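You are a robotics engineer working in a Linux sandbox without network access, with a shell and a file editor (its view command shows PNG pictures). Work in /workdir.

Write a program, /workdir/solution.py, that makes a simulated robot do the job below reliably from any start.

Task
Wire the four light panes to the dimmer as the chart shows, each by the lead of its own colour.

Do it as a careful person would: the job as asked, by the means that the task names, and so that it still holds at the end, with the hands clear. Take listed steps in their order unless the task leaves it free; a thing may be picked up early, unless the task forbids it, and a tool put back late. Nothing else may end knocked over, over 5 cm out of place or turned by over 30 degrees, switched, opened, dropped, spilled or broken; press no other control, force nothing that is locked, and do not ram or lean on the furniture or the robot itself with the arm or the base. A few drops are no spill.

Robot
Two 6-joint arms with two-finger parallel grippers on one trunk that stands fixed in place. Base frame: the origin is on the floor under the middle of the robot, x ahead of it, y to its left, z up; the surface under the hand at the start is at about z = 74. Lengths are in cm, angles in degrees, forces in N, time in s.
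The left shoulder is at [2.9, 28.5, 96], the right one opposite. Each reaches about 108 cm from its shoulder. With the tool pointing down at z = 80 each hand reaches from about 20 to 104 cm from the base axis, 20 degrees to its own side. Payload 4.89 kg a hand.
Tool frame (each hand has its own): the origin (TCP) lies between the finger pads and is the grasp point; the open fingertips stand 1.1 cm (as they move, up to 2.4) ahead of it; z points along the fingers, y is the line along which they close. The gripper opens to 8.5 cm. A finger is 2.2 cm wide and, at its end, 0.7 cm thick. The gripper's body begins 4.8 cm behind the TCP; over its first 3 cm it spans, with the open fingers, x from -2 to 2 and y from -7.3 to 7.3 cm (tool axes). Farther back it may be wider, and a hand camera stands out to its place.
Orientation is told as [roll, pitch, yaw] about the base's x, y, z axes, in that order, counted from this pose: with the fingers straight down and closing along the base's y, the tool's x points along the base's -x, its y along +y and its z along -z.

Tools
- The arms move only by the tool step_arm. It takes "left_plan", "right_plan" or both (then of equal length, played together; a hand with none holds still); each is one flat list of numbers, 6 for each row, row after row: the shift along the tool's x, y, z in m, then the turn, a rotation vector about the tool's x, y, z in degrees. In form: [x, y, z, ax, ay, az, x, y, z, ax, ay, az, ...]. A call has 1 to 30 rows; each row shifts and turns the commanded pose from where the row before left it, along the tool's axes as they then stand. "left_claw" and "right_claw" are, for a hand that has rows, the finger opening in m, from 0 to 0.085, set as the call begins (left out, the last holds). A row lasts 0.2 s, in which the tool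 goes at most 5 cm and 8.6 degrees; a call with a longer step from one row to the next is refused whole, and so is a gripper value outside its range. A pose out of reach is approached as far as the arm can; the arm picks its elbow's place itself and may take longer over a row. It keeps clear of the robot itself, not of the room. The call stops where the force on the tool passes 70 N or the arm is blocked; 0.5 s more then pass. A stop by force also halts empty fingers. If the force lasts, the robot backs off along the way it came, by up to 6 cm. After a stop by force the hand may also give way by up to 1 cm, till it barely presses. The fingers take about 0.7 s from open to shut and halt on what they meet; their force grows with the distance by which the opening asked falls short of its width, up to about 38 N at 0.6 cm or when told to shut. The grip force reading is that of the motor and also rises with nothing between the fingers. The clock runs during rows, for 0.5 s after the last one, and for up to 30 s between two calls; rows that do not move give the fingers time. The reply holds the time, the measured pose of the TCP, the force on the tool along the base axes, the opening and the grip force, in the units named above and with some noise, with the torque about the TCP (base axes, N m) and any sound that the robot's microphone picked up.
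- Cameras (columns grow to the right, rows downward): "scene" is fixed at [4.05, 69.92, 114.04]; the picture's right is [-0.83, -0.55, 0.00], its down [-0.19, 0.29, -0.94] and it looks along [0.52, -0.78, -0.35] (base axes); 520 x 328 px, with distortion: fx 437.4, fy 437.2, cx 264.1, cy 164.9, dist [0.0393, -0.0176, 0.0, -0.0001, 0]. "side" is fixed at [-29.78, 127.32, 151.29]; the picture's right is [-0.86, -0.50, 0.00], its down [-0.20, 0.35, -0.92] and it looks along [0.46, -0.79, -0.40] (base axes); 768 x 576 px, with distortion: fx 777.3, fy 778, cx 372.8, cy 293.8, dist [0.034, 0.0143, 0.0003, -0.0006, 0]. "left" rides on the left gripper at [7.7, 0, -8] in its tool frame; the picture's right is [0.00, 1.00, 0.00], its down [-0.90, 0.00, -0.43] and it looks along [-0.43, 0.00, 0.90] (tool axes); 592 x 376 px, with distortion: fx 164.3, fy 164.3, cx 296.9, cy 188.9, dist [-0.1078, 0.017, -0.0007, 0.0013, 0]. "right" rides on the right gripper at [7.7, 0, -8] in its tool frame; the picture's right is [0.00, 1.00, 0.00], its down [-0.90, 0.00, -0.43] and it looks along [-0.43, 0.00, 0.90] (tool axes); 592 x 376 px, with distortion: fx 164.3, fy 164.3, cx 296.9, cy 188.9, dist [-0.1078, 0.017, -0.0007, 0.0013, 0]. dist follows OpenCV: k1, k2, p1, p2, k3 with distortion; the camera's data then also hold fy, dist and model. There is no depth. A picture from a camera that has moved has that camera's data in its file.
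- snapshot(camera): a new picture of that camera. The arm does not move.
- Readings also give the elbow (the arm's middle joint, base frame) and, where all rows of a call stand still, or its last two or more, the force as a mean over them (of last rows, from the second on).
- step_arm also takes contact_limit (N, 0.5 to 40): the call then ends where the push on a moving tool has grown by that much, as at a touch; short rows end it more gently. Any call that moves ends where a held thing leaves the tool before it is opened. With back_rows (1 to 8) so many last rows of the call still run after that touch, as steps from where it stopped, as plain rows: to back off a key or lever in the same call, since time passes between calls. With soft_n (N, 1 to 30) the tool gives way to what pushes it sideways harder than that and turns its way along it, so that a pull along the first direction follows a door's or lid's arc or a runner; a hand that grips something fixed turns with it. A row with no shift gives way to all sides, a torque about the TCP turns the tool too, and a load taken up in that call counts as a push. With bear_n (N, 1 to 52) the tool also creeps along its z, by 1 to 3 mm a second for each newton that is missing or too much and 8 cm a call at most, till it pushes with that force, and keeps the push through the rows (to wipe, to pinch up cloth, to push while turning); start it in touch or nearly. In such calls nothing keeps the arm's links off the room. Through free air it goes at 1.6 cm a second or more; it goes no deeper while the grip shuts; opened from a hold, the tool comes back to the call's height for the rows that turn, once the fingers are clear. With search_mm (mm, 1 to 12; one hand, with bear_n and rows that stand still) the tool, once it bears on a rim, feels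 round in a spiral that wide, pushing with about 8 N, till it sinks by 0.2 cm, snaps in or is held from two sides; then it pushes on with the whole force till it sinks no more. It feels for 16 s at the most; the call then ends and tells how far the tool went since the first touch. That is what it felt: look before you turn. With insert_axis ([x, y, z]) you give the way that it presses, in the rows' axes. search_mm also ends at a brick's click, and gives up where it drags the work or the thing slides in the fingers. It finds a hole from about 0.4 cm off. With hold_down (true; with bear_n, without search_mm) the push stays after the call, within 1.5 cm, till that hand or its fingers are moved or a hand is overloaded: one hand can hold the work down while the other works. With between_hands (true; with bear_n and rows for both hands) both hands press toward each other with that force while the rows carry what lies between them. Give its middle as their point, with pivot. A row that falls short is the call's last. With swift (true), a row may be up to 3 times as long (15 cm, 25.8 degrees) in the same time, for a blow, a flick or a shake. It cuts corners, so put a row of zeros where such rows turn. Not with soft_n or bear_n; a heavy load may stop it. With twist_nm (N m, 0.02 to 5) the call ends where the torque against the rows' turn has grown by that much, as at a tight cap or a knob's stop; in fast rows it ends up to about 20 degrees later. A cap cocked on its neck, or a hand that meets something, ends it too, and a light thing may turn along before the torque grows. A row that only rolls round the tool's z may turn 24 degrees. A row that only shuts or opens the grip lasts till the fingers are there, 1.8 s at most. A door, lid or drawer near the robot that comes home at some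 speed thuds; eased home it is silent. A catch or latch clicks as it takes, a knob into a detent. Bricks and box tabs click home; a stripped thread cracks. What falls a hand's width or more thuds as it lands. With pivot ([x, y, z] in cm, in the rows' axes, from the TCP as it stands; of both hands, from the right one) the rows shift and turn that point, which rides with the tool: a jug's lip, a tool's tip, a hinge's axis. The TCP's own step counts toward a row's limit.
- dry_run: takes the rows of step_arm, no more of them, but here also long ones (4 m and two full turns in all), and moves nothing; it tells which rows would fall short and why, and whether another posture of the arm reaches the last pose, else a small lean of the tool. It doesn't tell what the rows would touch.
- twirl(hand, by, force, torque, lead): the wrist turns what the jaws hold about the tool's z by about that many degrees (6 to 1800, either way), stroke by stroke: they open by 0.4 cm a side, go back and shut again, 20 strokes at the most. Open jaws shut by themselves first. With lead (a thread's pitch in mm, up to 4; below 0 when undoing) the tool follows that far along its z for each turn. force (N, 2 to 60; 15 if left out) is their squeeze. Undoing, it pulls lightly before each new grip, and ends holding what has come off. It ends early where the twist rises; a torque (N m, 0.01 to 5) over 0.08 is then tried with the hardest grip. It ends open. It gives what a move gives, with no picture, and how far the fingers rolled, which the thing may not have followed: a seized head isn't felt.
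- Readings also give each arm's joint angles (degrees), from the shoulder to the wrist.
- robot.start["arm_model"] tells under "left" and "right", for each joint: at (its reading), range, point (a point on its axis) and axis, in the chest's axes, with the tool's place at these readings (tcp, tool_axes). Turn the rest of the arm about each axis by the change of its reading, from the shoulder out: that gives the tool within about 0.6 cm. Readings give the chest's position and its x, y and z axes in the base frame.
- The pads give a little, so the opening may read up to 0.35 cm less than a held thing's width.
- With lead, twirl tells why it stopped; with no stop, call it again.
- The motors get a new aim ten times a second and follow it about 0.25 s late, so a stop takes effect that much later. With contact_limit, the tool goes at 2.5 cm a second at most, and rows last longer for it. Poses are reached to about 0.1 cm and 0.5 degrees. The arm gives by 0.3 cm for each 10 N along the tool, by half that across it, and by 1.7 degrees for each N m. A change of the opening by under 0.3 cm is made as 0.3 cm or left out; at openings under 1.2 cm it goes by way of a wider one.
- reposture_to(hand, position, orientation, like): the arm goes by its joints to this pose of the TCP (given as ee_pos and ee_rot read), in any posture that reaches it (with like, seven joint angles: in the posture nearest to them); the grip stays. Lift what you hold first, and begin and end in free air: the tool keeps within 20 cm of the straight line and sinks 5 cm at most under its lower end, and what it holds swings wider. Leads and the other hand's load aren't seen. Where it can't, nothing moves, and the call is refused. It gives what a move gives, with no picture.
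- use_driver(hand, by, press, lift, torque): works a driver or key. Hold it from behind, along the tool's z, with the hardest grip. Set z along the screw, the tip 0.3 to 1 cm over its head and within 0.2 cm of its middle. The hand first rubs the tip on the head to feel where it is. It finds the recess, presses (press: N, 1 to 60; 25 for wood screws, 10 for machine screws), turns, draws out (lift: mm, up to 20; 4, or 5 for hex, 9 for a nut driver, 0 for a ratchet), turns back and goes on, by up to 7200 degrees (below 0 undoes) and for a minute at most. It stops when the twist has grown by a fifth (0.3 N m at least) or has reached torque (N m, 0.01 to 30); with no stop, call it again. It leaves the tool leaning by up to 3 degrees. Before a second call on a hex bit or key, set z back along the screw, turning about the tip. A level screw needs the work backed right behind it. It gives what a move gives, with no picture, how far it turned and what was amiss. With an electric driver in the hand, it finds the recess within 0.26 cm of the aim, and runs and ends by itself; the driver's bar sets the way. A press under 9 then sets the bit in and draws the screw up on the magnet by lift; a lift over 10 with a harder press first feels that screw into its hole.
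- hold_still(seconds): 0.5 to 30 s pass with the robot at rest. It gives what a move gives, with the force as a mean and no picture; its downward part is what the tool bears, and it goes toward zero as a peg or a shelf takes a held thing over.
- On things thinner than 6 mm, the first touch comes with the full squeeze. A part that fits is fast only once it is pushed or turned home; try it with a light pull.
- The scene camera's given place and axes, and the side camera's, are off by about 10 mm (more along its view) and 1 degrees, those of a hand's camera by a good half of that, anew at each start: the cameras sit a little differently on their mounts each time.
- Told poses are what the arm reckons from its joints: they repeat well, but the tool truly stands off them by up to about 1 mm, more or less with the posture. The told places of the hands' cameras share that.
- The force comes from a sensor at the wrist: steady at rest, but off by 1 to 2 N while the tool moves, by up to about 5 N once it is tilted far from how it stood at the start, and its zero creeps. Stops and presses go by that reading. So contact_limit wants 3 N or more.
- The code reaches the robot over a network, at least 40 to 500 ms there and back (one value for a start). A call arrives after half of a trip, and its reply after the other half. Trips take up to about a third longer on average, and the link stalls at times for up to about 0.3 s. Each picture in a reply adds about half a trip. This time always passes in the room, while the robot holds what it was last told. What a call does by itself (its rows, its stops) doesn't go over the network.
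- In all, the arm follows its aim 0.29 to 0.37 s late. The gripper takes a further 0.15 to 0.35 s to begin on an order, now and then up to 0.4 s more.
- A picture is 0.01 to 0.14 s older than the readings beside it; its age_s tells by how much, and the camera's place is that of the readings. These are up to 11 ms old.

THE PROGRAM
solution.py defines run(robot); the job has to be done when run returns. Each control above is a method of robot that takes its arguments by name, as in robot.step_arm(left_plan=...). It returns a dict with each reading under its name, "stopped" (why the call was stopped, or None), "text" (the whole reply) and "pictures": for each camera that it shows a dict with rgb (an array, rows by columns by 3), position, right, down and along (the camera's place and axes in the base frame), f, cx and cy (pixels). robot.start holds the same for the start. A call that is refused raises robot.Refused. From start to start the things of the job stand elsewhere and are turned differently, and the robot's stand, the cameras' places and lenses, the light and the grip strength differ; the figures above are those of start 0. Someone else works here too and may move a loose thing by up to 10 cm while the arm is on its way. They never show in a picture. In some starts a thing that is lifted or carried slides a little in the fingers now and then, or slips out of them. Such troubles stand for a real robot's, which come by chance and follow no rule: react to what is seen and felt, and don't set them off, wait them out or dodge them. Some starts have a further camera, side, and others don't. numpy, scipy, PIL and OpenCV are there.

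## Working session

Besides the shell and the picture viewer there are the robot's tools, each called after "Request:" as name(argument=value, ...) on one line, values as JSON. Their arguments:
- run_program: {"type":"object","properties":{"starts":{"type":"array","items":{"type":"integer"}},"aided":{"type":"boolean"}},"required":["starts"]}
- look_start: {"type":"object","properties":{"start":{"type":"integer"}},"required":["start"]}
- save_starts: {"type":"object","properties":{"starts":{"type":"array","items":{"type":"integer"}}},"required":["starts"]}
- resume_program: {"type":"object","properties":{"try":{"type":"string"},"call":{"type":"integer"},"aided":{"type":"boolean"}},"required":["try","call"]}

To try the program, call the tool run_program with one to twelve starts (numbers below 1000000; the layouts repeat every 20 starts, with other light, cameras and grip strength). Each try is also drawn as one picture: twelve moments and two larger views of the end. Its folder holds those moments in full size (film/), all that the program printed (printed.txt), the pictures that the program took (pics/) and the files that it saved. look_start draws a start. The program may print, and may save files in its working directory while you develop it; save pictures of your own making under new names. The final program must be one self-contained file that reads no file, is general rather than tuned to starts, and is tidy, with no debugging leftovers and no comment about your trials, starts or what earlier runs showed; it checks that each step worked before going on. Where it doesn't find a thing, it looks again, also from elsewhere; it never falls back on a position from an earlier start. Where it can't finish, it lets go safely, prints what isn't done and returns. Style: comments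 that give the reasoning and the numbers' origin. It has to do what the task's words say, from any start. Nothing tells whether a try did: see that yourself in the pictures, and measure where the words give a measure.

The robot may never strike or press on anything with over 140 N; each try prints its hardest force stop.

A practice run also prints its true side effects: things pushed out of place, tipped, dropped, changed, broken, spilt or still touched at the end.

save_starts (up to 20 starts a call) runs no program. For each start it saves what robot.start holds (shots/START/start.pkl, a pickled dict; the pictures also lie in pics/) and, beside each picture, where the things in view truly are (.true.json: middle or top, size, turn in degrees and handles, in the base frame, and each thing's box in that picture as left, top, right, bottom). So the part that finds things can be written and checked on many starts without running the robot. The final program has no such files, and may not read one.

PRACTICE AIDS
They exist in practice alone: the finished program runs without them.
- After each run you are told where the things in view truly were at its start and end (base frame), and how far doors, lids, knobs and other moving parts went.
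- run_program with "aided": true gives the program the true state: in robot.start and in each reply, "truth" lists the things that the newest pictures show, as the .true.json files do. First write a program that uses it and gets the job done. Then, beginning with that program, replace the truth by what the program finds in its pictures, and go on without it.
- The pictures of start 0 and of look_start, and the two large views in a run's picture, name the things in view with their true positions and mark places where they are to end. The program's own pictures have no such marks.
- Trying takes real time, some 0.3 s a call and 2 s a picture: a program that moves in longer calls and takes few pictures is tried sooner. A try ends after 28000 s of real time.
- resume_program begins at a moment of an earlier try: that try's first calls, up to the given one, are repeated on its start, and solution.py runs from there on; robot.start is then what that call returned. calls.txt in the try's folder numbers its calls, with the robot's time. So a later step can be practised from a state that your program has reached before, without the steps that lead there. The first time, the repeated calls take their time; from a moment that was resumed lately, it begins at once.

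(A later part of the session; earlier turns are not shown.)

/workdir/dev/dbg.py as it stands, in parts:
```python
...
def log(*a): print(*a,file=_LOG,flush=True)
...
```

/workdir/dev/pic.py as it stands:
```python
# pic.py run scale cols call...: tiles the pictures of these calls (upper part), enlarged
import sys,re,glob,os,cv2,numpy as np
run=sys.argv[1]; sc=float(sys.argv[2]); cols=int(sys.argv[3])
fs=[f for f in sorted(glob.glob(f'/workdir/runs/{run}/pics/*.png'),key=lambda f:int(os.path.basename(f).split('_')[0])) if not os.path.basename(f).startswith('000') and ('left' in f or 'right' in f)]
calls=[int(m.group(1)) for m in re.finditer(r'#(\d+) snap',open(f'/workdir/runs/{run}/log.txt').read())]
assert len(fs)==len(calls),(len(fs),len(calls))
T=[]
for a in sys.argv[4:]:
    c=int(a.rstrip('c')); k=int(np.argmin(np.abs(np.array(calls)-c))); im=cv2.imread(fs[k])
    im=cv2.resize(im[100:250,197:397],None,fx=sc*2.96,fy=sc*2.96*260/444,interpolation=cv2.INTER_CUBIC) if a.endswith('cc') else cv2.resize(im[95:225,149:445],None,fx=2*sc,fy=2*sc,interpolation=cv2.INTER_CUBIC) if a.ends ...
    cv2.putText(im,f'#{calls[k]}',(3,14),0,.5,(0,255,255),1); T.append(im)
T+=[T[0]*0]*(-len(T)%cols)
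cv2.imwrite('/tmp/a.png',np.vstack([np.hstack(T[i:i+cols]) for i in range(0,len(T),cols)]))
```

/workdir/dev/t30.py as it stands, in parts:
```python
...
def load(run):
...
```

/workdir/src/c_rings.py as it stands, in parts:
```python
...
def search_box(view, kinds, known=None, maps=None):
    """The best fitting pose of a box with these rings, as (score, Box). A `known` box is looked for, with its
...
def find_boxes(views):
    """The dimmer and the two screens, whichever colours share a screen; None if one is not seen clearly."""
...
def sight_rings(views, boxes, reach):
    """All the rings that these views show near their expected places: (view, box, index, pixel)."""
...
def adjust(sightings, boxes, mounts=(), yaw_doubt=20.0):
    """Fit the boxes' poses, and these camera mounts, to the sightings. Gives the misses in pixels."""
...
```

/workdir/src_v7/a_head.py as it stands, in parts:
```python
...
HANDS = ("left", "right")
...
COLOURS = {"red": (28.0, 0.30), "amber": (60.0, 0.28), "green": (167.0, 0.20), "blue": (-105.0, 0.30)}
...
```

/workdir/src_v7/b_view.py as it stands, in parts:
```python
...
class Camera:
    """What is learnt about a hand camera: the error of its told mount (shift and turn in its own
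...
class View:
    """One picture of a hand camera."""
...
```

Request:
run_program(starts=[240,241,242,243,244,245,246,247,248,249,250,254])

```text
start 240: the program ran to its end; ended at 1648 s after 772 calls; force stops 0; side effects: lp blue lead a on the floor; picture: runs/048_start240/film.png
truly, at the start (base frame, cm): green lead middle [50.3, -19.3, 74.3]; green plug middle [45.2, -5.6, 74.5], turned -157.0 degrees; green plug middle [50.0, -4.9, 74.5], turned -173.0 degrees; amber lead middle [41.4, 29.2, 74.2]; amber plug middle [34.2, 16.6, 74.5], turned -8.0 degrees; amber plug middle [38.7, 14.9, 74.5], turned -16.0 degrees; red lead middle [43.6, 16.9, 74.2]; red plug middle [41.2, 2.5, 74.5], turned 38.0 degrees; red plug middle [45.4, 4.8, 74.5], turned 40.0 degrees; blue lead middle [44.3, -23.5, 74.3]; blue plug middle [35.6, -11.8, 74.5], turned 27.0 degrees; blue plug middle [40.0, -9.7, 74.5], turned 25.0 degrees; red and blue screen middle [64.3, -23.9, 83.9], turned -85.0 degrees; green and amber screen middle [65.6, 23.7, 83.9], turned -90.0 degrees; dimmer middle [64.1, -0.5, 77.3], turned -91.0 degrees; brass thumb nut middle [60.0, 43.0, 74.7], turned 90.0 degrees
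truly, at the end (base frame, cm): green lead middle [47.5, 14.3, 75.6]; green plug middle [59.9, 28.7, 78.2], turned 86.0 degrees; green plug middle [58.5, 1.9, 78.2], turned 108.0 degrees; amber lead middle [46.4, 6.3, 75.9]; amber plug middle [58.3, -7.3, 78.2], turned -95.0 degrees; amber plug middle [59.9, 18.5, 78.2], turned -97.0 degrees; red lead middle [46.3, -5.0, 75.8]; red plug middle [58.6, -19.1, 78.2], turned -102.0 degrees; red plug middle [58.5, 6.5, 78.2], turned 87.0 degrees; blue lead middle [29.6, -11.4, 1.5]; blue plug middle [31.7, 3.2, 0.6], turned 31.0 degrees; blue plug middle [19.6, -10.8, 5.1], turned 100.0 degrees
#114 carry: a cord holds the hand back
#220 push_home: the plug did not latch
Giving up: no plug was found that can be taken
Not done: the blue lead in dimmer socket 3; the blue lead in its pane's socket.
calls 772 real 1418

start 241: the program ran to its end; ended at 1619 s after 738 calls; force stops 0; side effects: none; picture: runs/048_start241/film.png
truly, at the start (base frame, cm): green lead middle [42.3, -21.2, 74.3]; green plug middle [45.2, -7.4, 74.5], turned 158.0 degrees; green plug middle [50.0, -8.4, 74.5], turned -15.0 degrees; amber lead middle [25.0, 18.3, 74.1]; amber plug middle [29.0, 4.3, 74.5], turned -155.0 degrees; amber plug middle [33.3, 6.4, 74.5], turned -155.0 degrees; red lead middle [44.6, 23.8, 74.2]; red plug middle [43.1, 9.3, 74.5], turned 18.0 degrees; red plug middle [47.9, 9.6, 74.5], turned 9.0 degrees; blue lead middle [38.0, -16.1, 74.3]; blue plug middle [35.1, -2.0, 74.5], turned -178.0 degrees; blue plug middle [39.8, -1.6, 74.5], turned -177.0 degrees; green and amber screen middle [60.1, 23.0, 83.9], turned -95.0 degrees; red and blue screen middle [58.4, -23.3, 83.9],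 turned -85.0 degrees; wiring chart middle [79.7, 3.8, 91.3], turned -97.0 degrees; dimmer middle [59.9, -0.2, 77.3], turned -89.0 degrees
truly, at the end (base frame, cm): green lead middle [42.6, 16.4, 75.9]; green plug middle [54.8, 28.6, 78.2], turned 83.0 degrees; green plug middle [54.1, 2.0, 78.2], turned 91.0 degrees; amber lead middle [41.5, 5.8, 75.8]; amber plug middle [54.4, -7.2, 78.2], turned 108.0 degrees; amber plug middle [54.0, 18.4, 78.2], turned -97.0 degrees; red lead middle [40.7, -6.9, 75.6]; red plug middle [52.3, -18.7, 78.2], turned 105.0 degrees; red plug middle [53.9, 6.6, 78.2], turned 93.0 degrees; blue lead middle [42.7, -14.8, 75.9]; blue plug middle [54.2, -2.6, 78.2], turned 92.0 degrees; blue plug middle [53.1, -28.8, 78.2], turned 92.0 degrees
#129 take: the fingers did not get down to the plug
#467 aim: the plug is covered, or not where it was
All four panes are wired as the chart shows.
calls 738 real 1379

start 242: the program ran to its end; ended at 1028 s after 483 calls; force stops 0; side effects: none; picture: runs/048_start242/film.png
truly, at the start (base frame, cm): green lead middle [43.0, -26.3, 74.3]; green plug middle [46.3, -12.2, 74.5], turned 158.0 degrees; green plug middle [50.7, -13.9, 74.5], turned 156.0 degrees; amber lead middle [37.0, 20.1, 74.3]; amber plug middle [28.5, 8.0, 74.5], turned 155.0 degrees; amber plug middle [33.2, 6.2, 74.5], turned 159.0 degrees; red lead middle [42.8, 15.1, 74.2]; red plug middle [40.5, 0.7, 74.5], turned 4.0 degrees; red plug middle [45.3, 0.7, 74.5], turned 10.0 degrees; blue lead middle [39.9, -23.7, 74.3]; blue plug middle [29.9, -13.0, 74.5], turned 34.0 degrees; blue plug middle [34.0, -10.4, 74.5], turned 34.0 degrees; green and amber screen middle [56.0, 24.8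, 83.9], turned -100.0 degrees; brass thumb nut middle [60.5, 40.0, 74.7], turned 90.0 degrees; brass thumb nut middle [55.0, 43.0, 74.7], turned 90.0 degrees; red and blue screen middle [61.0, -24.0, 83.9], turned -90.0 degrees
truly, at the end (base frame, cm): green lead middle [40.6, 18.6, 75.8]; green plug middle [51.2, 30.8, 78.2], turned 79.0 degrees; green plug middle [51.9, 3.1, 78.2], turned 88.0 degrees; amber lead middle [39.2, 7.4, 75.5]; amber plug middle [51.6, -6.1, 78.2], turned -94.0 degrees; amber plug middle [49.6, 20.7, 78.2], turned 86.0 degrees; red lead middle [41.3, -6.1, 75.6]; red plug middle [55.4, -18.9, 78.2], turned 93.0 degrees; red plug middle [52.1, 7.7, 78.2], turned 89.0 degrees; blue lead middle [46.8, -16.3, 76.8]; blue plug middle [51.8, -1.5, 78.2], turned -89.0 degrees; blue plug middle [55.3, -29.1, 78.2], turned -82.0 degrees
All four panes are wired as the chart shows.
calls 483 real 930

start 243: the program ran to its end; ended at 1022 s after 522 calls; force stops 0; side effects: none; picture: runs/048_start243/film.png
truly, at the start (base frame, cm): green lead middle [41.9, -18.8, 74.2]; green plug middle [40.2, -4.4, 74.5], turned 143.0 degrees; green plug middle [45.0, -4.6, 74.5], turned 2.0 degrees; amber lead middle [38.5, 22.4, 74.3]; amber plug middle [31.2, 9.6, 74.5], turned 151.0 degrees; amber plug middle [36.2, 8.3, 74.5], turned 162.0 degrees; red lead middle [46.1, 24.8, 74.2]; red plug middle [43.2, 10.6, 74.5], turned 3.0 degrees; red plug middle [47.9, 10.2, 74.5], turned 2.0 degrees; blue lead middle [31.6, -25.6, 74.2]; blue plug middle [31.0, -11.1, 74.5], turned 144.0 degrees; blue plug middle [35.8, -11.7, 74.5], turned -4.0 degrees; green and amber screen middle [57.7, 23.8, 83.9], turned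 -96.0 degrees; red and blue screen middle [58.2, -24.3, 83.9], turned -88.0 degrees; brass thumb nut middle [60.5, 40.0, 74.7], turned 90.0 degrees; lantern roof middle [72.5, 44.5, 75.6], turned -90.0 degrees
truly, at the end (base frame, cm): green lead middle [39.9, 14.8, 75.9]; green plug middle [52.0, 29.2, 78.2], turned -73.0 degrees; green plug middle [52.8, 2.1, 78.2], turned -87.0 degrees; amber lead middle [44.9, 7.2, 77.9]; amber plug middle [52.6, -7.1, 78.2], turned -93.0 degrees; amber plug middle [51.4, 19.0, 78.2], turned -93.0 degrees; red lead middle [40.2, -6.1, 75.6]; red plug middle [52.3, -19.4, 78.2], turned 101.0 degrees; red plug middle [53.1, 6.7, 78.2], turned 90.0 degrees; blue lead middle [40.4, -16.0, 75.6]; blue plug middle [52.7, -2.5, 78.2], turned 58.0 degrees; blue plug middle [52.8, -29.6, 78.2], turned -78.0 degrees
#297 carry: a cord holds the hand back
#317 carry: a cord holds the hand back
#336 take: the fingers shut to 0.0 cm, which is not the plug's width
All four panes are wired as the chart shows.
calls 522 real 896

start 244: the program ran to its end; ended at 1370 s after 588 calls; force stops 0; side effects: none; picture: runs/048_start244/film.png
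truly, at the start (base frame, cm): green lead middle [41.4, -29.3, 74.3]; green plug middle [42.1, -14.8, 74.5], turned -11.0 degrees; green plug middle [46.8, -15.7, 74.5], turned -7.0 degrees; amber lead middle [39.4, 14.3, 74.2]; amber plug middle [29.8, 3.5, 74.5], turned -6.0 degrees; amber plug middle [33.7, 0.8, 74.5], turned -16.0 degrees; red lead middle [44.8, 19.6, 74.3]; red plug middle [40.0, 5.9, 74.6], turned -25.0 degrees; red plug middle [44.7, 5.0, 74.5], turned -7.0 degrees; blue lead middle [39.2, -31.8, 74.4]; blue plug middle [33.0, -18.5, 74.5], turned 38.0 degrees; blue plug middle [37.7, -17.5, 74.6], turned 10.0 degrees; green and amber screen middle [57.7, 23.7, 83.9], turned -84.0 degrees; red and blue screen middle [57.1, -23.5, 83.9], turned -103.0 degrees; brass thumb nut middle [60.5, 40.0, 74.7], turned 90.0 degrees; dimmer middle [60.5, 0.7, 77.3], turned -87.0 degrees
truly, at the end (base frame, cm): green lead middle [41.7, 10.5, 75.9]; green plug middle [51.4, 28.1, 78.2], turned -81.0 degrees; green plug middle [54.1, 2.3, 78.2], turned -83.0 degrees; amber lead middle [41.1, 4.1, 76.2]; amber plug middle [55.1, -6.9, 78.2], turned -88.0 degrees; amber plug middle [52.6, 18.0, 78.2], turned 99.0 degrees; red lead middle [42.4, -3.6, 76.3]; red plug middle [53.6, 6.8, 78.2], turned 98.0 degrees; red plug middle [52.6, -17.2, 78.2], turned -105.0 degrees; blue lead middle [45.1, -17.6, 77.2]; blue plug middle [54.7, -2.3, 78.2], turned 97.0 degrees; blue plug middle [50.3, -27.1, 78.2], turned 77.0 degrees
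All four panes are wired as the chart shows.
calls 588 real 1277

start 245: the program ran to its end; ended at 990 s after 451 calls; force stops 0; side effects: none; picture: runs/048_start245/film.png
truly, at the start (base frame, cm): green lead middle [45.7, -25.3, 74.2]; green plug middle [38.9, -13.3, 74.5], turned -164.0 degrees; green plug middle [42.8, -10.6, 74.5], turned 36.0 degrees; amber lead middle [41.0, 15.0, 74.2]; amber plug middle [31.6, 3.9, 74.5], turned -18.0 degrees; amber plug middle [35.7, 1.5, 74.5], turned -26.0 degrees; red lead middle [52.3, 21.6, 74.2]; red plug middle [49.2, 7.3, 74.5], turned 47.0 degrees; red plug middle [54.0, 7.1, 74.5], turned 0.0 degrees; blue lead middle [23.8, -25.9, 73.9]; blue plug middle [25.8, -11.5, 74.5], turned -18.0 degrees; blue plug middle [30.4, -13.0, 74.5], turned -18.0 degrees; green and amber screen middle [56.1, 24.9, 84.0], turned -67.0 degrees; red and blue screen middle [58.4, -23.4, 83.9], turned -88.0 degrees; brass thumb nut middle [60.5, 40.0, 74.7], turned 90.0 degrees; brass thumb nut middle [55.0, 43.0, 74.7], turned 90.0 degrees
truly, at the end (base frame, cm): green lead middle [39.6, 13.4, 75.7]; green plug middle [48.8, 27.7, 78.2], turned 105.0 degrees; green plug middle [55.3, 2.3, 78.2], turned -89.0 degrees; amber lead middle [41.6, 2.8, 75.9]; amber plug middle [55.2, -6.9, 78.2], turned -87.0 degrees; amber plug middle [52.5, 18.2, 78.2], turned -57.0 degrees; red lead middle [41.3, -5.2, 75.6]; red plug middle [52.6, -18.4, 78.2], turned -90.0 degrees; red plug middle [55.2, 6.9, 78.2], turned 93.0 degrees; blue lead middle [41.5, -15.2, 75.9]; blue plug middle [55.2, -2.3, 78.2], turned -96.0 degrees; blue plug middle [52.8, -28.6, 78.2], turned -88.0 degrees
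All four panes are wired as the chart shows.
calls 451 real 815

start 246: the program ran to its end; ended at 200 s after 110 calls; force stops 0; side effects: none; picture: runs/048_start246/film.png
truly, at the start (base frame, cm): green lead middle [48.5, -19.1, 74.3]; green plug middle [47.3, -5.6, 74.6], turned -109.0 degrees; green plug middle [52.1, -4.2, 74.6], turned -178.0 degrees; amber lead middle [36.8, 27.0, 74.2]; amber plug middle [34.6, 12.6, 74.5], turned 14.0 degrees; amber plug middle [39.4, 12.6, 74.5], turned 5.0 degrees; red lead middle [48.0, 26.5, 74.2]; red plug middle [45.5, 12.1, 74.5], turned 13.0 degrees; red plug middle [50.3, 12.1, 74.5], turned 5.0 degrees; blue lead middle [48.9, -7.6, 74.2]; blue plug middle [38.4, 2.5, 74.5], turned 37.0 degrees; blue plug middle [42.3, 5.4, 74.5], turned 42.0 degrees; red and blue screen middle [61.6, -23.9, 83.9], turned -98.0 degrees; green and amber screen middle [63.4, 24.4, 83.9], turned -103.0 degrees; dimmer middle [62.2, 0.2, 77.3], turned -95.0 degrees; brass thumb nut middle [65.5, 40.0, 74.7], turned 90.0 degrees
truly, at the end (base frame, cm): green lead middle [48.5, -19.1, 74.3]; green plug middle [47.3, -5.6, 74.6], turned -109.0 degrees; green plug middle [52.1, -4.2, 74.6], turned -178.0 degrees; amber lead middle [36.8, 27.0, 74.2]; amber plug middle [34.6, 12.6, 74.5], turned 14.0 degrees; amber plug middle [39.4, 12.6, 74.5], turned 5.0 degrees; red lead middle [48.0, 26.5, 74.2]; red plug middle [45.5, 12.1, 74.5], turned 13.0 degrees; red plug middle [50.3, 12.1, 74.5], turned 5.0 degrees; blue lead middle [48.9, -7.6, 74.2]; blue plug middle [38.4, 2.5, 74.5], turned 37.0 degrees; blue plug middle [42.3, 5.4, 74.5], turned 42.0 degrees
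Giving up: the dimmer and the screens were not found
Not done: nothing has been wired.
calls 110 real 132

start 247: the program ran to its end; ended at 1167 s after 529 calls; force stops 0; side effects: none; picture: runs/048_start247/film.png
truly, at the start (base frame, cm): green lead middle [35.0, -25.4, 74.3]; green plug middle [39.4, -11.8, 74.5], turned 160.0 degrees; green plug middle [43.9, -13.5, 74.5], turned 145.0 degrees; amber lead middle [25.5, 28.4, 74.2]; amber plug middle [28.0, 14.0, 74.5], turned -161.0 degrees; amber plug middle [32.5, 15.7, 74.5], turned -161.0 degrees; red lead middle [52.7, 18.1, 74.2]; red plug middle [46.5, 5.0, 74.5], turned -2.0 degrees; red plug middle [51.1, 3.6, 74.5], turned -12.0 degrees; blue lead middle [33.3, -18.5, 74.2]; blue plug middle [30.8, -3.6, 74.5], turned 175.0 degrees; blue plug middle [35.5, -4.7, 74.5], turned 0.0 degrees; green and amber screen middle [57.0, 22.8, 84.0], turned -79.0 degrees; red and blue screen middle [53.1, -23.7, 83.9], turned -91.0 degrees; wiring chart middle [78.8, -8.1, 91.3], turned -79.0 degrees; dimmer middle [59.2, -1.0, 77.3], turned -95.0 degrees
truly, at the end (base frame, cm): green lead middle [39.3, 12.8, 75.7]; green plug middle [50.6, 26.7, 78.2], turned 97.0 degrees; green plug middle [53.7, 1.8, 78.2], turned -93.0 degrees; amber lead middle [39.6, 4.5, 75.9]; amber plug middle [52.9, -7.4, 78.2], turned -103.0 degrees; amber plug middle [52.4, 16.7, 78.2], turned -87.0 degrees; red lead middle [38.5, -4.5, 75.8]; red plug middle [47.5, -18.6, 78.2], turned 93.0 degrees; red plug middle [54.2, 6.3, 78.2], turned 88.0 degrees; blue lead middle [41.4, -14.7, 76.5]; blue plug middle [53.3, -2.8, 78.2], turned 83.0 degrees; blue plug middle [47.3, -28.7, 78.2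], turned 91.0 degrees
#75 carry: a cord holds the hand back
All four panes are wired as the chart shows.
calls 529 real 960

start 248: the program ran to its end; ended at 1360 s after 574 calls; force stops 0; side effects: none; picture: runs/048_start248/film.png
truly, at the start (base frame, cm): green lead middle [36.8, -25.5, 74.4]; green plug middle [42.1, -12.0, 74.5], turned 156.0 degrees; green plug middle [45.9, -14.2, 74.6], turned -25.0 degrees; amber lead middle [50.8, 10.0, 74.2]; amber plug middle [41.1, -0.9, 74.5], turned -26.0 degrees; amber plug middle [45.2, -3.5, 74.5], turned -28.0 degrees; red lead middle [41.3, 28.6, 74.2]; red plug middle [40.6, 14.0, 74.5], turned 21.0 degrees; red plug middle [45.4, 14.6, 74.5], turned 12.0 degrees; blue lead middle [35.6, -26.8, 74.3]; blue plug middle [27.0, -14.8, 74.5], turned 117.0 degrees; blue plug middle [31.3, -13.1, 74.5], turned 22.0 degrees; red and blue screen middle [60.4, -24.5, 83.9], turned -91.0 degrees; wiring chart middle [78.1, -10.1, 91.3], turned -88.0 degrees; green and amber screen middle [56.6, 24.1, 84.0], turned -77.0 degrees; brass thumb nut middle [60.5, 40.0, 74.7], turned 90.0 degrees
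truly, at the end (base frame, cm): green lead middle [41.3, 9.7, 76.2]; green plug middle [49.7, 27.5, 78.2], turned 101.0 degrees; green plug middle [54.0, 3.0, 78.2], turned 78.0 degrees; amber lead middle [39.1, 5.6, 76.2]; amber plug middle [52.2, -6.0, 78.2], turned -105.0 degrees; amber plug middle [52.2, 17.6, 78.2], turned 110.0 degrees; red lead middle [42.9, -6.5, 75.5]; red plug middle [54.9, -19.3, 78.2], turned 93.0 degrees; red plug middle [54.9, 7.5, 78.2], turned 80.0 degrees; blue lead middle [45.5, -11.0, 76.3]; blue plug middle [53.2, -1.5, 78.2], turned -101.0 degrees; blue plug middle [54.6, -29.4, 78.2], turned 88.0 degrees
#414 take: the fingers shut to 1.49 cm, which is not the plug's width
All four panes are wired as the chart shows.
calls 574 real 1185

start 249: the program ran to its end; ended at 970 s after 457 calls; force stops 0; side effects: none; picture: runs/048_start249/film.png
truly, at the start (base frame, cm): green lead middle [45.4, -21.9, 74.2]; green plug middle [42.7, -7.5, 74.5], turned 146.0 degrees; green plug middle [47.5, -7.4, 74.5], turned 5.0 degrees; amber lead middle [28.0, 23.8, 74.3]; amber plug middle [28.0, 8.6, 74.5], turned 12.0 degrees; amber plug middle [31.0, 10.7, 74.5], turned -172.0 degrees; red lead middle [34.6, 17.3, 74.2]; red plug middle [38.8, 3.4, 74.5], turned 28.0 degrees; red plug middle [43.1, 5.4, 74.5], turned 32.0 degrees; blue lead middle [23.1, -15.2, 72.9]; blue plug middle [26.9, -1.2, 74.5], turned -28.0 degrees; blue plug middle [31.1, -3.7, 74.5], turned -27.0 degrees; green and amber screen middle [59.7, 23.3, 83.9], turned -93.0 degrees; lantern roof middle [72.5, 44.5, 75.6], turned -90.0 degrees; brass thumb nut middle [60.5, 40.0, 74.7], turned 90.0 degrees; roof rest middle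 [72.5, 44.5, 74.6], turned -90.0 degrees
truly, at the end (base frame, cm): green lead middle [41.5, 14.8, 75.8]; green plug middle [54.1, 28.6, 78.2], turned 83.0 degrees; green plug middle [54.0, 2.0, 78.2], turned -88.0 degrees; amber lead middle [41.1, 5.9, 75.8]; amber plug middle [54.0, -7.2, 78.2], turned 112.0 degrees; amber plug middle [53.7, 18.5, 78.2], turned 115.0 degrees; red lead middle [42.6, -3.0, 76.6]; red plug middle [50.0, -18.8, 78.2], turned -85.0 degrees; red plug middle [54.2, 6.6, 78.2], turned 88.0 degrees; blue lead middle [40.2, -15.6, 75.7]; blue plug middle [54.1, -2.6, 78.2], turned 85.0 degrees; blue plug middle [51.1, -29.0, 78.2], turned -83.0 degrees
#245 take: the fingers shut to 0.0 cm, which is not the plug's width
All four panes are wired as the chart shows.
calls 457 real 824

start 250: the program ran to its end; ended at 950 s after 445 calls; force stops 0; side effects: none; picture: runs/048_start250/film.png
truly, at the start (base frame, cm): green lead middle [44.1, -24.3, 74.2]; green plug middle [39.0, -10.7, 74.5], turned 167.0 degrees; green plug middle [43.7, -9.8, 74.5], turned -172.0 degrees; amber lead middle [24.6, 15.1, 74.1]; amber plug middle [25.7, 0.9, 74.5], turned -167.0 degrees; amber plug middle [31.3, 1.7, 74.5], turned -162.0 degrees; red lead middle [41.5, 16.0, 74.2]; red plug middle [41.2, 1.4, 74.5], turned 22.0 degrees; red plug middle [45.9, 2.1, 74.5], turned 14.0 degrees; blue lead middle [31.3, -26.5, 74.2]; blue plug middle [30.2, -12.0, 74.5], turned 146.0 degrees; blue plug middle [35.0, -12.5, 74.5], turned -2.0 degrees; red and blue screen middle [56.4, -26.3, 84.0], turned -116.0 degrees; green and amber screen middle [61.0, 24.0, 83.9], turned -90.0 degrees; wiring chart middle [74.5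, -8.3, 91.3], turned -92.0 degrees; brass thumb nut middle [60.5, 40.0, 74.7], turned 90.0 degrees
truly, at the end (base frame, cm): green lead middle [42.4, 16.0, 75.6]; green plug middle [55.4, 29.1, 78.2], turned 81.0 degrees; green plug middle [53.4, 1.4, 78.2], turned 93.0 degrees; amber lead middle [42.3, 5.7, 76.0]; amber plug middle [54.3, -7.8, 78.2], turned -89.0 degrees; amber plug middle [55.3, 18.9, 78.2], turned -90.0 degrees; red lead middle [40.5, -5.3, 75.7]; red plug middle [53.5, -19.4, 78.2], turned 73.0 degrees; red plug middle [53.2, 6.0, 78.2], turned 96.0 degrees; blue lead middle [38.9, -13.8, 75.7]; blue plug middle [53.8, -3.2, 78.2], turned 93.0 degrees; blue plug middle [49.2, -28.6, 78.2], turned -101.0 degrees
All four panes are wired as the chart shows.
calls 445 real 781

start 254: the program ran to its end; ended at 1019 s after 504 calls; force stops 0; side effects: none; picture: runs/048_start254/film.png
truly, at the start (base frame, cm): green lead middle [50.9, -23.6, 74.2]; green plug middle [42.8, -11.5, 74.5], turned 71.0 degrees; green plug middle [47.2, -9.5, 74.5], turned 27.0 degrees; amber lead middle [38.3, 15.4, 74.2]; amber plug middle [35.7, 1.1, 74.5], turned 12.0 degrees; amber plug middle [40.5, 1.0, 74.5], turned 4.0 degrees; red lead middle [50.5, 15.6, 74.2]; red plug middle [50.1, 1.1, 74.5], turned 27.0 degrees; red plug middle [54.9, 1.7, 74.5], turned 14.0 degrees; blue lead middle [34.0, -28.9, 74.2]; blue plug middle [32.8, -14.4, 74.5], turned 147.0 degrees; blue plug middle [37.6, -14.8, 74.5], turned -1.0 degrees; red and blue screen middle [60.3, -23.2, 84.0], turned -86.0 degrees; green and amber screen middle [65.3, 23.9, 83.9], turned -88.0 degrees; brass thumb nut middle [65.5, 40.0, 74.7],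 turned 90.0 degrees; brass thumb nut middle [65.5, 46.0, 74.7], turned 90.0 degrees
truly, at the end (base frame, cm): green lead middle [53.9, 12.7, 76.6]; green plug middle [59.3, 28.7, 78.2], turned -86.0 degrees; green plug middle [58.8, 2.0, 78.2], turned -86.0 degrees; amber lead middle [47.0, 6.0, 75.6]; amber plug middle [59.4, -7.2, 78.2], turned -98.0 degrees; amber plug middle [59.8, 18.5, 78.2], turned 101.0 degrees; red lead middle [44.3, -4.7, 75.4]; red plug middle [54.1, -18.6, 78.2], turned 98.0 degrees; red plug middle [58.6, 6.6, 78.2], turned 94.0 degrees; blue lead middle [44.5, -15.2, 75.9]; blue plug middle [59.1, -2.6, 78.2], turned 90.0 degrees; blue plug middle [54.9, -28.8, 78.2], turned -80.0 degrees
All four panes are wired as the chart shows.
calls 504 real 874
```

```bash
cd /workdir && grep -n "calibrate\|TROUBLE" runs/048_start246/log.txt | cut -c1-150; grep -n "snap" runs/048_start246/log.txt | head -16 | tr '\n' ' '; python dev/pic.py 048_start246 1.4 2 8 9 12 15
```

```text
10:> calibrate ((V V))
33:< calibrate False 
38:> calibrate ((V V))
61:< calibrate False 
66:> calibrate ((V V))
89:< calibrate False 
94:> calibrate ((V V))
117:< calibrate False 
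4:  #4 snap left 5:  #5 snap right 8:  #8 snap left 9:  #9 snap right 13:  #12 snap left 15:  #14 snap left 17:  #16 snap left 19:  #18 snap left 21:  #20 snap left 24:  #23 snap right 26:  #25 snap right 28:  #27 snap right 30:  #29 snap right 32:  #31 snap right 36:  #34 snap left 37:  #35 snap right 
```

View /tmp/a.png

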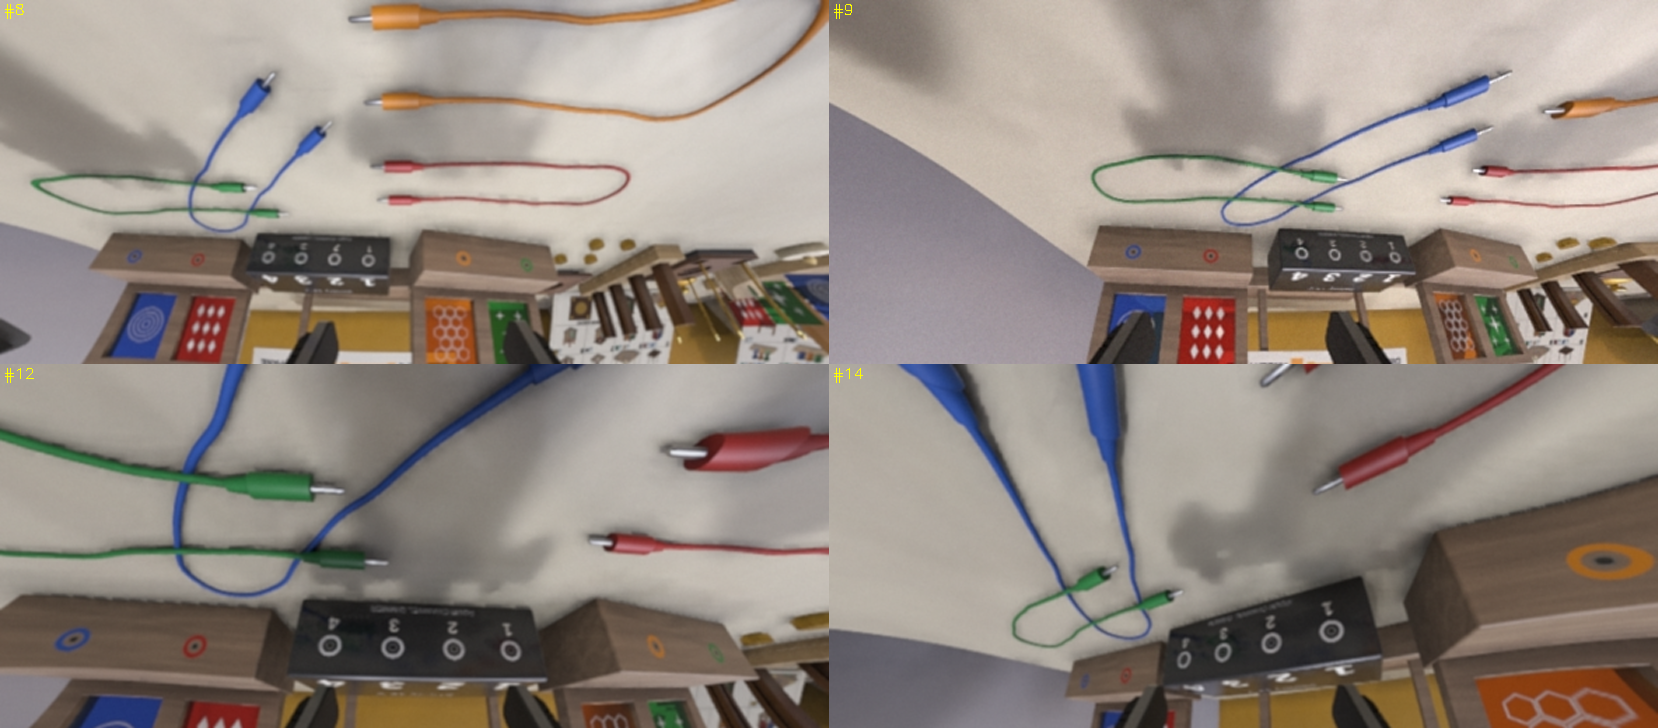

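```bash
cd /workdir && cat > dev/t34.py <<'E'
# t34.py RUN...: replays the survey's calibration offline
import sys,pickle,json,glob,os,re,numpy as np,cv2
exec(''.join(open(f).read() for f in sorted(glob.glob('/workdir/src/[a-x]_*.py'))))
def survey_views(run):
    fs=[f for f in sorted(glob.glob(f'/workdir/runs/{run}/pics/*.png'),key=lambda f:int(os.path.basename(f).split('_')[0])) if not os.path.basename(f).startswith('000') and ('left' in f or 'right' in f)]
    L=open(f'/workdir/runs/{run}/log.txt').read().split('< calibrate')[0]
    n=len(re.findall(r'#(\d+) snap',L)); cams={h:Camera() for h in HANDS}; views=[]
    for f in fs[:n]:
        p=json.load(open(f[:-4]+'.json')); p=p.get('camera',p); p['rgb']=cv2.imread(f)[...,::-1]
        views.append(View(p,cams['left' if 'left' in f else 'right']))
    return views,cams
if __name__=='__main__':
  for run in sys.argv[1:]:
    views,cams=survey_views(run); views=views[2:]
    boxes=find_boxes(views[:2]); print(run,[(b.kinds,b.middle.round(1),b.yaw) for b in boxes])
    mounts=[c.mount for c in cams.values()]
    for reach in (2.0,0.6):
        s=sight_rings(views,boxes,reach); m=adjust(s,boxes,mounts)
        print(reach,len(s),np.percentile(m,[50,80,100]).round(2),sorted(collections.Counter((b.kinds[i],i) for _,b,i,_ in s).items()),np.round(mounts,2).tolist())
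        print([(b.kinds,b.middle.round(1),round(b.yaw,1)) for b in boxes])
E
python dev/t34.py 048_start246 047_start226
```

```text
048_start246 [(('white', 'white', 'white', 'white'), array([58.5,  0.3, 78.3]), -4.0), (('red', 'blue'), array([ 56.8, -23.6,  78.3]), -8.0), (('amber', 'green'), array([ 57.2, -23.4,  78.3]), -4.0)]
2.0 56 [0.12 0.21 0.43] [(('amber', 0), 8), (('blue', 1), 6), (('red', 0), 8), (('white', 0), 8), (('white', 1), 9), (('white', 2), 9), (('white', 3), 8)] [[-0.15, -0.52, 0.19, -0.43, 0.4, 0.08], [0.32, -0.05, 0.58, -0.38, -0.11, 0.13]]
[(('white', 'white', 'white', 'white'), array([57.8,  0.7, 78.3]), np.float64(-5.1)), (('red', 'blue'), array([ 57.1, -23.2,  78.3]), np.float64(-7.5)), (('amber', 'green'), array([ 57.4, -23.3,  78.3]), np.float64(-4.3))]
0.6 55 [0.13 0.2  0.46] [(('amber', 0), 8), (('blue', 1), 7), (('red', 0), 8), (('white', 0), 7), (('white', 1), 8), (('white', 2), 9), (('white', 3), 8)] [[-0.16, -0.54, 0.19, -0.44, 0.39, 0.07], [0.3, -0.06, 0.58, -0.38, -0.1, 0.13]]
[(('white', 'white', 'white', 'white'), array([57.8,  0.7, 78.3]), np.float64(-5.0)), (('red', 'blue'), array([ 57.1, -23.2,  78.3]), np.float64(-7.5)), (('amber', 'green'), array([ 57.4, -23.3,  78.3]), np.float64(-4.3))]
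047_start226 [(('white', 'white', 'white', 'white'), array([57.2,  0.1, 78.3]), -6.0), (('red', 'blue'), array([ 57.5, -24.6,  78.3]), -6.0), (('green', 'amber'), array([59.2, 25.9, 78.3]), -14.0)]
2.0 46 [0.2  0.33 0.69] [(('amber', 1), 6), (('blue', 1), 4), (('green', 0), 1), (('red', 0), 6), (('white', 0), 7), (('white', 1), 7), (('white', 2), 7), (('white', 3), 8)] [[-0.04, 0.09, 1.29, 0.11, 0.28, -0.6], [0.66, -0.18, 0.19, 0.0, 0.65, 0.34]]
[(('white', 'white', 'white', 'white'), array([57.8,  0.6, 78.3]), np.float64(-5.1)), (('red', 'blue'), array([ 57.1, -23.3,  78.3]), np.float64(-7.2)), (('green', 'amber'), array([59. , 25.5, 78.3]), np.float64(-13.5))]
0.6 48 [0.2  0.36 0.68] [(('amber', 1), 6), (('blue', 1), 5), (('green', 0), 1), (('red', 0), 7), (('white', 0), 6), (('white', 1), 7), (('white', 2), 8), (('white', 3), 8)] [[-0.04, 0.1, 1.29, 0.12, 0.27, -0.61], [0.68, -0.18, 0.18, -0.01, 0.61, 0.34]]
[(('white', 'white', 'white', 'white'), array([57.8,  0.6, 78.3]), np.float64(-5.2)), (('red', 'blue'), array([ 57.1, -23.3,  78.3]), np.float64(-7.3)), (('green', 'amber'), array([59. , 25.5, 78.3]), np.float64(-13.5))]
```

```bash
cd /workdir && nproc && cat > dev/t35.py <<'E'
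import sys
exec(open('/workdir/dev/t34.py').read().split("if __name__=='__main__':\n  for run")[0])
import multiprocessing as mp
def one(run):
    views,cams=survey_views(run); views=views[2:4]
    maps=[{} for _ in views]; R={}
    for kinds in itertools.permutations(COLOURS,2):
        R[kinds]=max((search_box(v,kinds,maps=m) for v,m in zip(views,maps)),key=lambda f:f[0])
    true=[('red','blue'),('green','amber')]
    rest=sorted(((round(s,2),k[0][0]+k[1][0],'L' if b.middle[1]>-5 else 'R') for k,(s,b) in R.items() if k not in true),reverse=True)[:4]
    return run,[(round(R[k][0],2),'L' if R[k][1].middle[1]>-5 else 'R') for k in true],rest
if __name__=='__main__':
    runs=[os.path.basename(r) for r in sorted(glob.glob('/workdir/runs/04[278]_*'))]
    for r in mp.Pool(4).map(one,runs): print(*r)
E
time python dev/t35.py
```

```text
2
042_start200 [(0.55, 'R'), (0.54, 'L')] [(0.4, 'ab', 'R'), (0.33, 'rg', 'R'), (0.3, 'ag', 'R'), (0.24, 'gr', 'L')]
042_start201 [(0.76, 'R'), (0.65, 'L')] [(0.52, 'ab', 'R'), (0.38, 'rg', 'R'), (0.32, 'ag', 'R'), (0.31, 'gr', 'R')]
042_start202 [(0.55, 'R'), (0.67, 'L')] [(0.45, 'ab', 'R'), (0.38, 'gr', 'L'), (0.31, 'rg', 'R'), (0.29, 'ag', 'R')]
042_start203 [(0.65, 'R'), (0.58, 'L')] [(0.46, 'ab', 'R'), (0.43, 'rg', 'R'), (0.39, 'ag', 'R'), (0.34, 'gr', 'L')]
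042_start204 [(0.67, 'R'), (0.69, 'L')] [(0.46, 'ab', 'R'), (0.37, 'rg', 'R'), (0.37, 'gr', 'L'), (0.34, 'ag', 'R')]
042_start205 [(0.65, 'R'), (0.58, 'L')] [(0.44, 'ab', 'R'), (0.32, 'rg', 'R'), (0.31, 'gr', 'L'), (0.28, 'ag', 'R')]
042_start206 [(0.6, 'R'), (0.25, 'R')] [(0.44, 'rg', 'R'), (0.39, 'ab', 'R'), (0.36, 'ag', 'R'), (0.28, 'gr', 'R')]
042_start207 [(0.8, 'R'), (0.7, 'L')] [(0.52, 'ab', 'R'), (0.37, 'gr', 'L'), (0.36, 'rg', 'R'), (0.31, 'ag', 'L')]
042_start208 [(0.75, 'R'), (0.72, 'L')] [(0.49, 'ab', 'R'), (0.39, 'rg', 'R'), (0.39, 'gr', 'L'), (0.35, 'ag', 'R')]
042_start209 [(0.73, 'R'), (0.69, 'L')] [(0.51, 'ab', 'R'), (0.38, 'gr', 'L'), (0.28, 'rg', 'R'), (0.27, 'ag', 'R')]
042_start210 [(0.76, 'R'), (0.59, 'L')] [(0.48, 'ab', 'R'), (0.32, 'rg', 'R'), (0.3, 'gr', 'L'), (0.28, 'ag', 'R')]
042_start214 [(0.6, 'R'), (0.32, 'L')] [(0.44, 'ab', 'R'), (0.4, 'rg', 'R'), (0.36, 'ag', 'R'), (0.21, 'gb', 'L')]
047_start220 [(0.51, 'R'), (0.46, 'L')] [(0.42, 'ab', 'R'), (0.28, 'rg', 'R'), (0.24, 'ag', 'R'), (0.22, 'gr', 'L')]
047_start226 [(0.71, 'R'), (0.54, 'L')] [(0.45, 'rg', 'R'), (0.45, 'ab', 'R'), (0.37, 'ag', 'R'), (0.31, 'br', 'R')]
047_start228 [(0.62, 'R'), (0.74, 'L')] [(0.42, 'ab', 'R'), (0.39, 'gr', 'L'), (0.37, 'rg', 'R'), (0.33, 'ag', 'R')]
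047_start231 [(0.79, 'R'), (0.66, 'L')] [(0.51, 'ab', 'R'), (0.36, 'gr', 'L'), (0.34, 'rg', 'R'), (0.29, 'ag', 'R')]
047_start232 [(0.72, 'R'), (0.71, 'L')] [(0.49, 'ab', 'R'), (0.4, 'rg', 'R'), (0.4, 'gr', 'L'), (0.36, 'ag', 'R')]
047_start233 [(0.77, 'R'), (0.68, 'L')] [(0.52, 'ab', 'R'), (0.39, 'rg', 'R'), (0.37, 'gr', 'L'), (0.34, 'ag', 'R')]
047_start234 [(0.54, 'R'), (0.49, 'L')] [(0.41, 'ab', 'R'), (0.36, 'rg', 'R'), (0.32, 'ag', 'R'), (0.25, 'gr', 'L')]
047_start235 [(0.73, 'R'), (0.81, 'L')] [(0.48, 'ab', 'R'), (0.42, 'gr', 'L'), (0.39, 'rg', 'R'), (0.33, 'ag', 'R')]
047_start236 [(0.51, 'R'), (0.51, 'L')] [(0.42, 'rg', 'R'), (0.4, 'ab', 'R'), (0.37, 'ag', 'R'), (0.27, 'gb', 'L')]
047_start237 [(0.74, 'R'), (0.58, 'L')] [(0.49, 'ab', 'R'), (0.41, 'rg', 'R'), (0.36, 'ag', 'R'), (0.33, 'gr', 'L')]
047_start238 [(0.77, 'R'), (0.57, 'L')] [(0.51, 'ab', 'R'), (0.39, 'rg', 'R'), (0.34, 'ag', 'R'), (0.31, 'gr', 'L')]
047_start239 [(0.76, 'R'), (0.67, 'L')] [(0.52, 'ab', 'R'), (0.4, 'rg', 'R'), (0.36, 'gr', 'L'), (0.36, 'ag', 'R')]
048_start240 [(0.62, 'R'), (0.52, 'L')] [(0.43, 'ab', 'R'), (0.39, 'rg', 'R'), (0.35, 'ag', 'R'), (0.27, 'gr', 'L')]
048_start241 [(0.68, 'R'), (0.56, 'L')] [(0.43, 'ab', 'R'), (0.35, 'rg', 'R'), (0.3, 'ag', 'R'), (0.26, 'gr', 'L')]
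048_start242 [(0.81, 'R'), (0.52, 'L')] [(0.5, 'ab', 'R'), (0.37, 'rg', 'R'), (0.32, 'ag', 'R'), (0.31, 'gr', 'L')]
048_start243 [(0.61, 'R'), (0.48, 'L')] [(0.43, 'ab', 'R'), (0.39, 'rg', 'R'), (0.36, 'ag', 'R'), (0.33, 'gr', 'L')]
048_start244 [(0.78, 'R'), (0.66, 'L')] [(0.51, 'ab', 'R'), (0.39, 'rg', 'R'), (0.36, 'gr', 'L'), (0.36, 'ag', 'R')]
048_start245 [(0.74, 'R'), (0.76, 'L')] [(0.48, 'ab', 'R'), (0.38, 'rg', 'R'), (0.36, 'gr', 'L'), (0.33, 'ag', 'R')]
048_start246 [(0.7, 'R'), (0.29, 'L')] [(0.47, 'ab', 'R'), (0.4, 'rg', 'R'), (0.36, 'ag', 'R'), (0.29, 'gr', 'R')]
048_start247 [(0.94, 'R'), (0.75, 'L')] [(0.58, 'ab', 'R'), (0.37, 'gr', 'L'), (0.35, 'rg', 'R'), (0.33, 'ag', 'R')]
048_start248 [(0.65, 'R'), (0.67, 'L')] [(0.42, 'ab', 'R'), (0.36, 'rg', 'R'), (0.35, 'gr', 'L'), (0.31, 'ag', 'R')]
048_start249 [(0.69, 'R'), (0.63, 'L')] [(0.5, 'ab', 'R'), (0.38, 'rg', 'R'), (0.33, 'ag', 'R'), (0.32, 'gr', 'L')]
048_start250 [(0.68, 'R'), (0.43, 'L')] [(0.4, 'rg', 'R'), (0.4, 'ab', 'R'), (0.32, 'ag', 'R'), (0.25, 'gb', 'L')]
048_start254 [(0.58, 'R'), (0.52, 'L')] [(0.43, 'ab', 'R'), (0.35, 'rg', 'R'), (0.31, 'ag', 'R'), (0.28, 'gr', 'L')]
real	0m50.536s
user	1m37.431s
sys	0m2.076s
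```

```bash
cd /workdir && grep -n "TROUBLE\|^< choose\|heard\|put_down\|haul" runs/048_start240/log.txt | cut -c1-170 | head -60
```

```text
54:< choose Grasp(left green [45.40,-6.05] h112 s0.96 to=('green', 0) [45.49,-6.28,76.47] [0,0,112] o2.2) 
97:  #76 t156/144 L 3r [59.38,28.78,79.96] [0.0,-1.6,-0.2] F[-14.8,1.6,-0.7] g1.08   heard: snap rF[8,1,45]
119:< choose Grasp(right green [59.23,1.60] h33 s0.86 to=None [54.97,-1.21,76.47] [0,0,33] o2.2 CORD) 
126:> put_down ()
149:< choose Grasp(right green [46.78,-4.69] h6 s0.86 to=None [47.87,-4.57,76.77] [0,0,6] o2.2) 
158:> put_down ()
161:! TROUBLE in carry : a cord holds the hand back
180:< choose Grasp(left red [42.59,3.59] h-46 s0.96 to=('red', 0) [42.41,3.77,76.47] [0,0,-46] o2.2) 
286:! TROUBLE in push_home : the plug did not latch
287:! TROUBLE in plug_in : the plug did not latch
290:> put_down ()
314:< choose Grasp(right green [45.84,-7.73] h-37 s0.83 to=None [40.91,-4.05,76.47] [0,0,-37] o2.2 CORD) 
321:> put_down ()
343:< choose Grasp(left green [43.70,0.75] h-86 s0.97 to=None [43.62,1.75,76.47] [0,0,-86] o2.2) 
352:> put_down ()
374:< choose Grasp(left green [46.35,4.74] h-78 s0.97 to=('white', 1) [46.29,4.98,76.47] [0,0,-78] o2.2) 
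415:  #303 t659/664 L 3r [58.09,2.34,80.02] [-12.0,-1.6,-1.0] F[-10.2,1.0,-0.4] g1.08   heard: snap rF[11,3,44]
436:< choose Grasp(left red [56.70,-5.13] h0 s0.98 to=('white', 0) [56.45,-5.13,76.47] [0,0,0] o2.2) 
478:  #348 t748/754 L 2r [58.28,6.94,80.03] [-12.4,-1.8,-0.9] F[-8.3,0.2,-1.9] g1.08   heard: snap rF[10,4,46]
499:< choose Grasp(left red [48.01,-19.20] h-26 s0.98 to=('red', 0) [47.78,-19.09,76.47] [0,0,-26] o2.2) 
541:  #393 t831/829 L 3r [58.48,-19.10,80.09] [0.3,-0.3,2.5] F[-9.4,1.0,0.2] g1.08   heard: snap rF[10,-1,45]
561:< choose Grasp(right blue [45.95,-8.00] h16 s0.97 to=None [38.59,-10.10,76.47] [0,0,16] o2.2 CORD) 
568:> put_down ()
588:< choose Grasp(right blue [38.87,-2.95] h83 s0.96 to=None [37.51,-13.51,76.47] [0,0,83] o2.2 CORD) 
595:> put_down ()
601:  #432 t937/919 R 18r [43.66,-14.43,90.92] [-0.4,-39.8,0.1] F[0.3,-0.8,0.1] g8.52 {'right_claw': 0.085}  heard: thud, thud
614:< choose Grasp(right amber [37.75,15.93] h-118 s0.96 to=('green', 1) [37.87,16.15,76.47] [0,0,-118] o2.2) 
657:  #473 t1017/996 R 3r [59.53,18.50,80.07] [-0.2,-1.7,0.1] F[-9.9,0.2,0.7] g1.08   heard: snap lF[4,-0,46]
676:< choose Grasp(right amber [34.27,16.71] h-108 s0.96 to=('white', 3) [34.34,16.95,76.47] [0,0,-108] o2.2) 
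718:  #518 t1113/1089 R 2r [57.84,-7.69,79.94] [11.9,-1.6,-1.5] F[-7.5,-0.6,-2.3] g1.08   heard: snap lF[8,-2,46]
735:< choose None 
736:> haul_in (blue)
737:< haul_in False 
752:< choose None 
753:> haul_in (blue)
754:< haul_in False 
769:< choose None 
770:> haul_in (blue)
771:< haul_in False 
786:< choose None 
787:> haul_in (blue)
788:< haul_in False 
803:< choose None 
804:> haul_in (blue)
805:< haul_in False 
820:< choose None 
821:> haul_in (blue)
822:< haul_in False 
837:< choose None 
838:> haul_in (blue)
839:< haul_in False 
854:< choose None 
855:> haul_in (blue)
856:< haul_in False 
871:< choose None 
872:> haul_in (blue)
873:< haul_in False 
888:< choose None 
889:> haul_in (blue)
890:< haul_in False 
```

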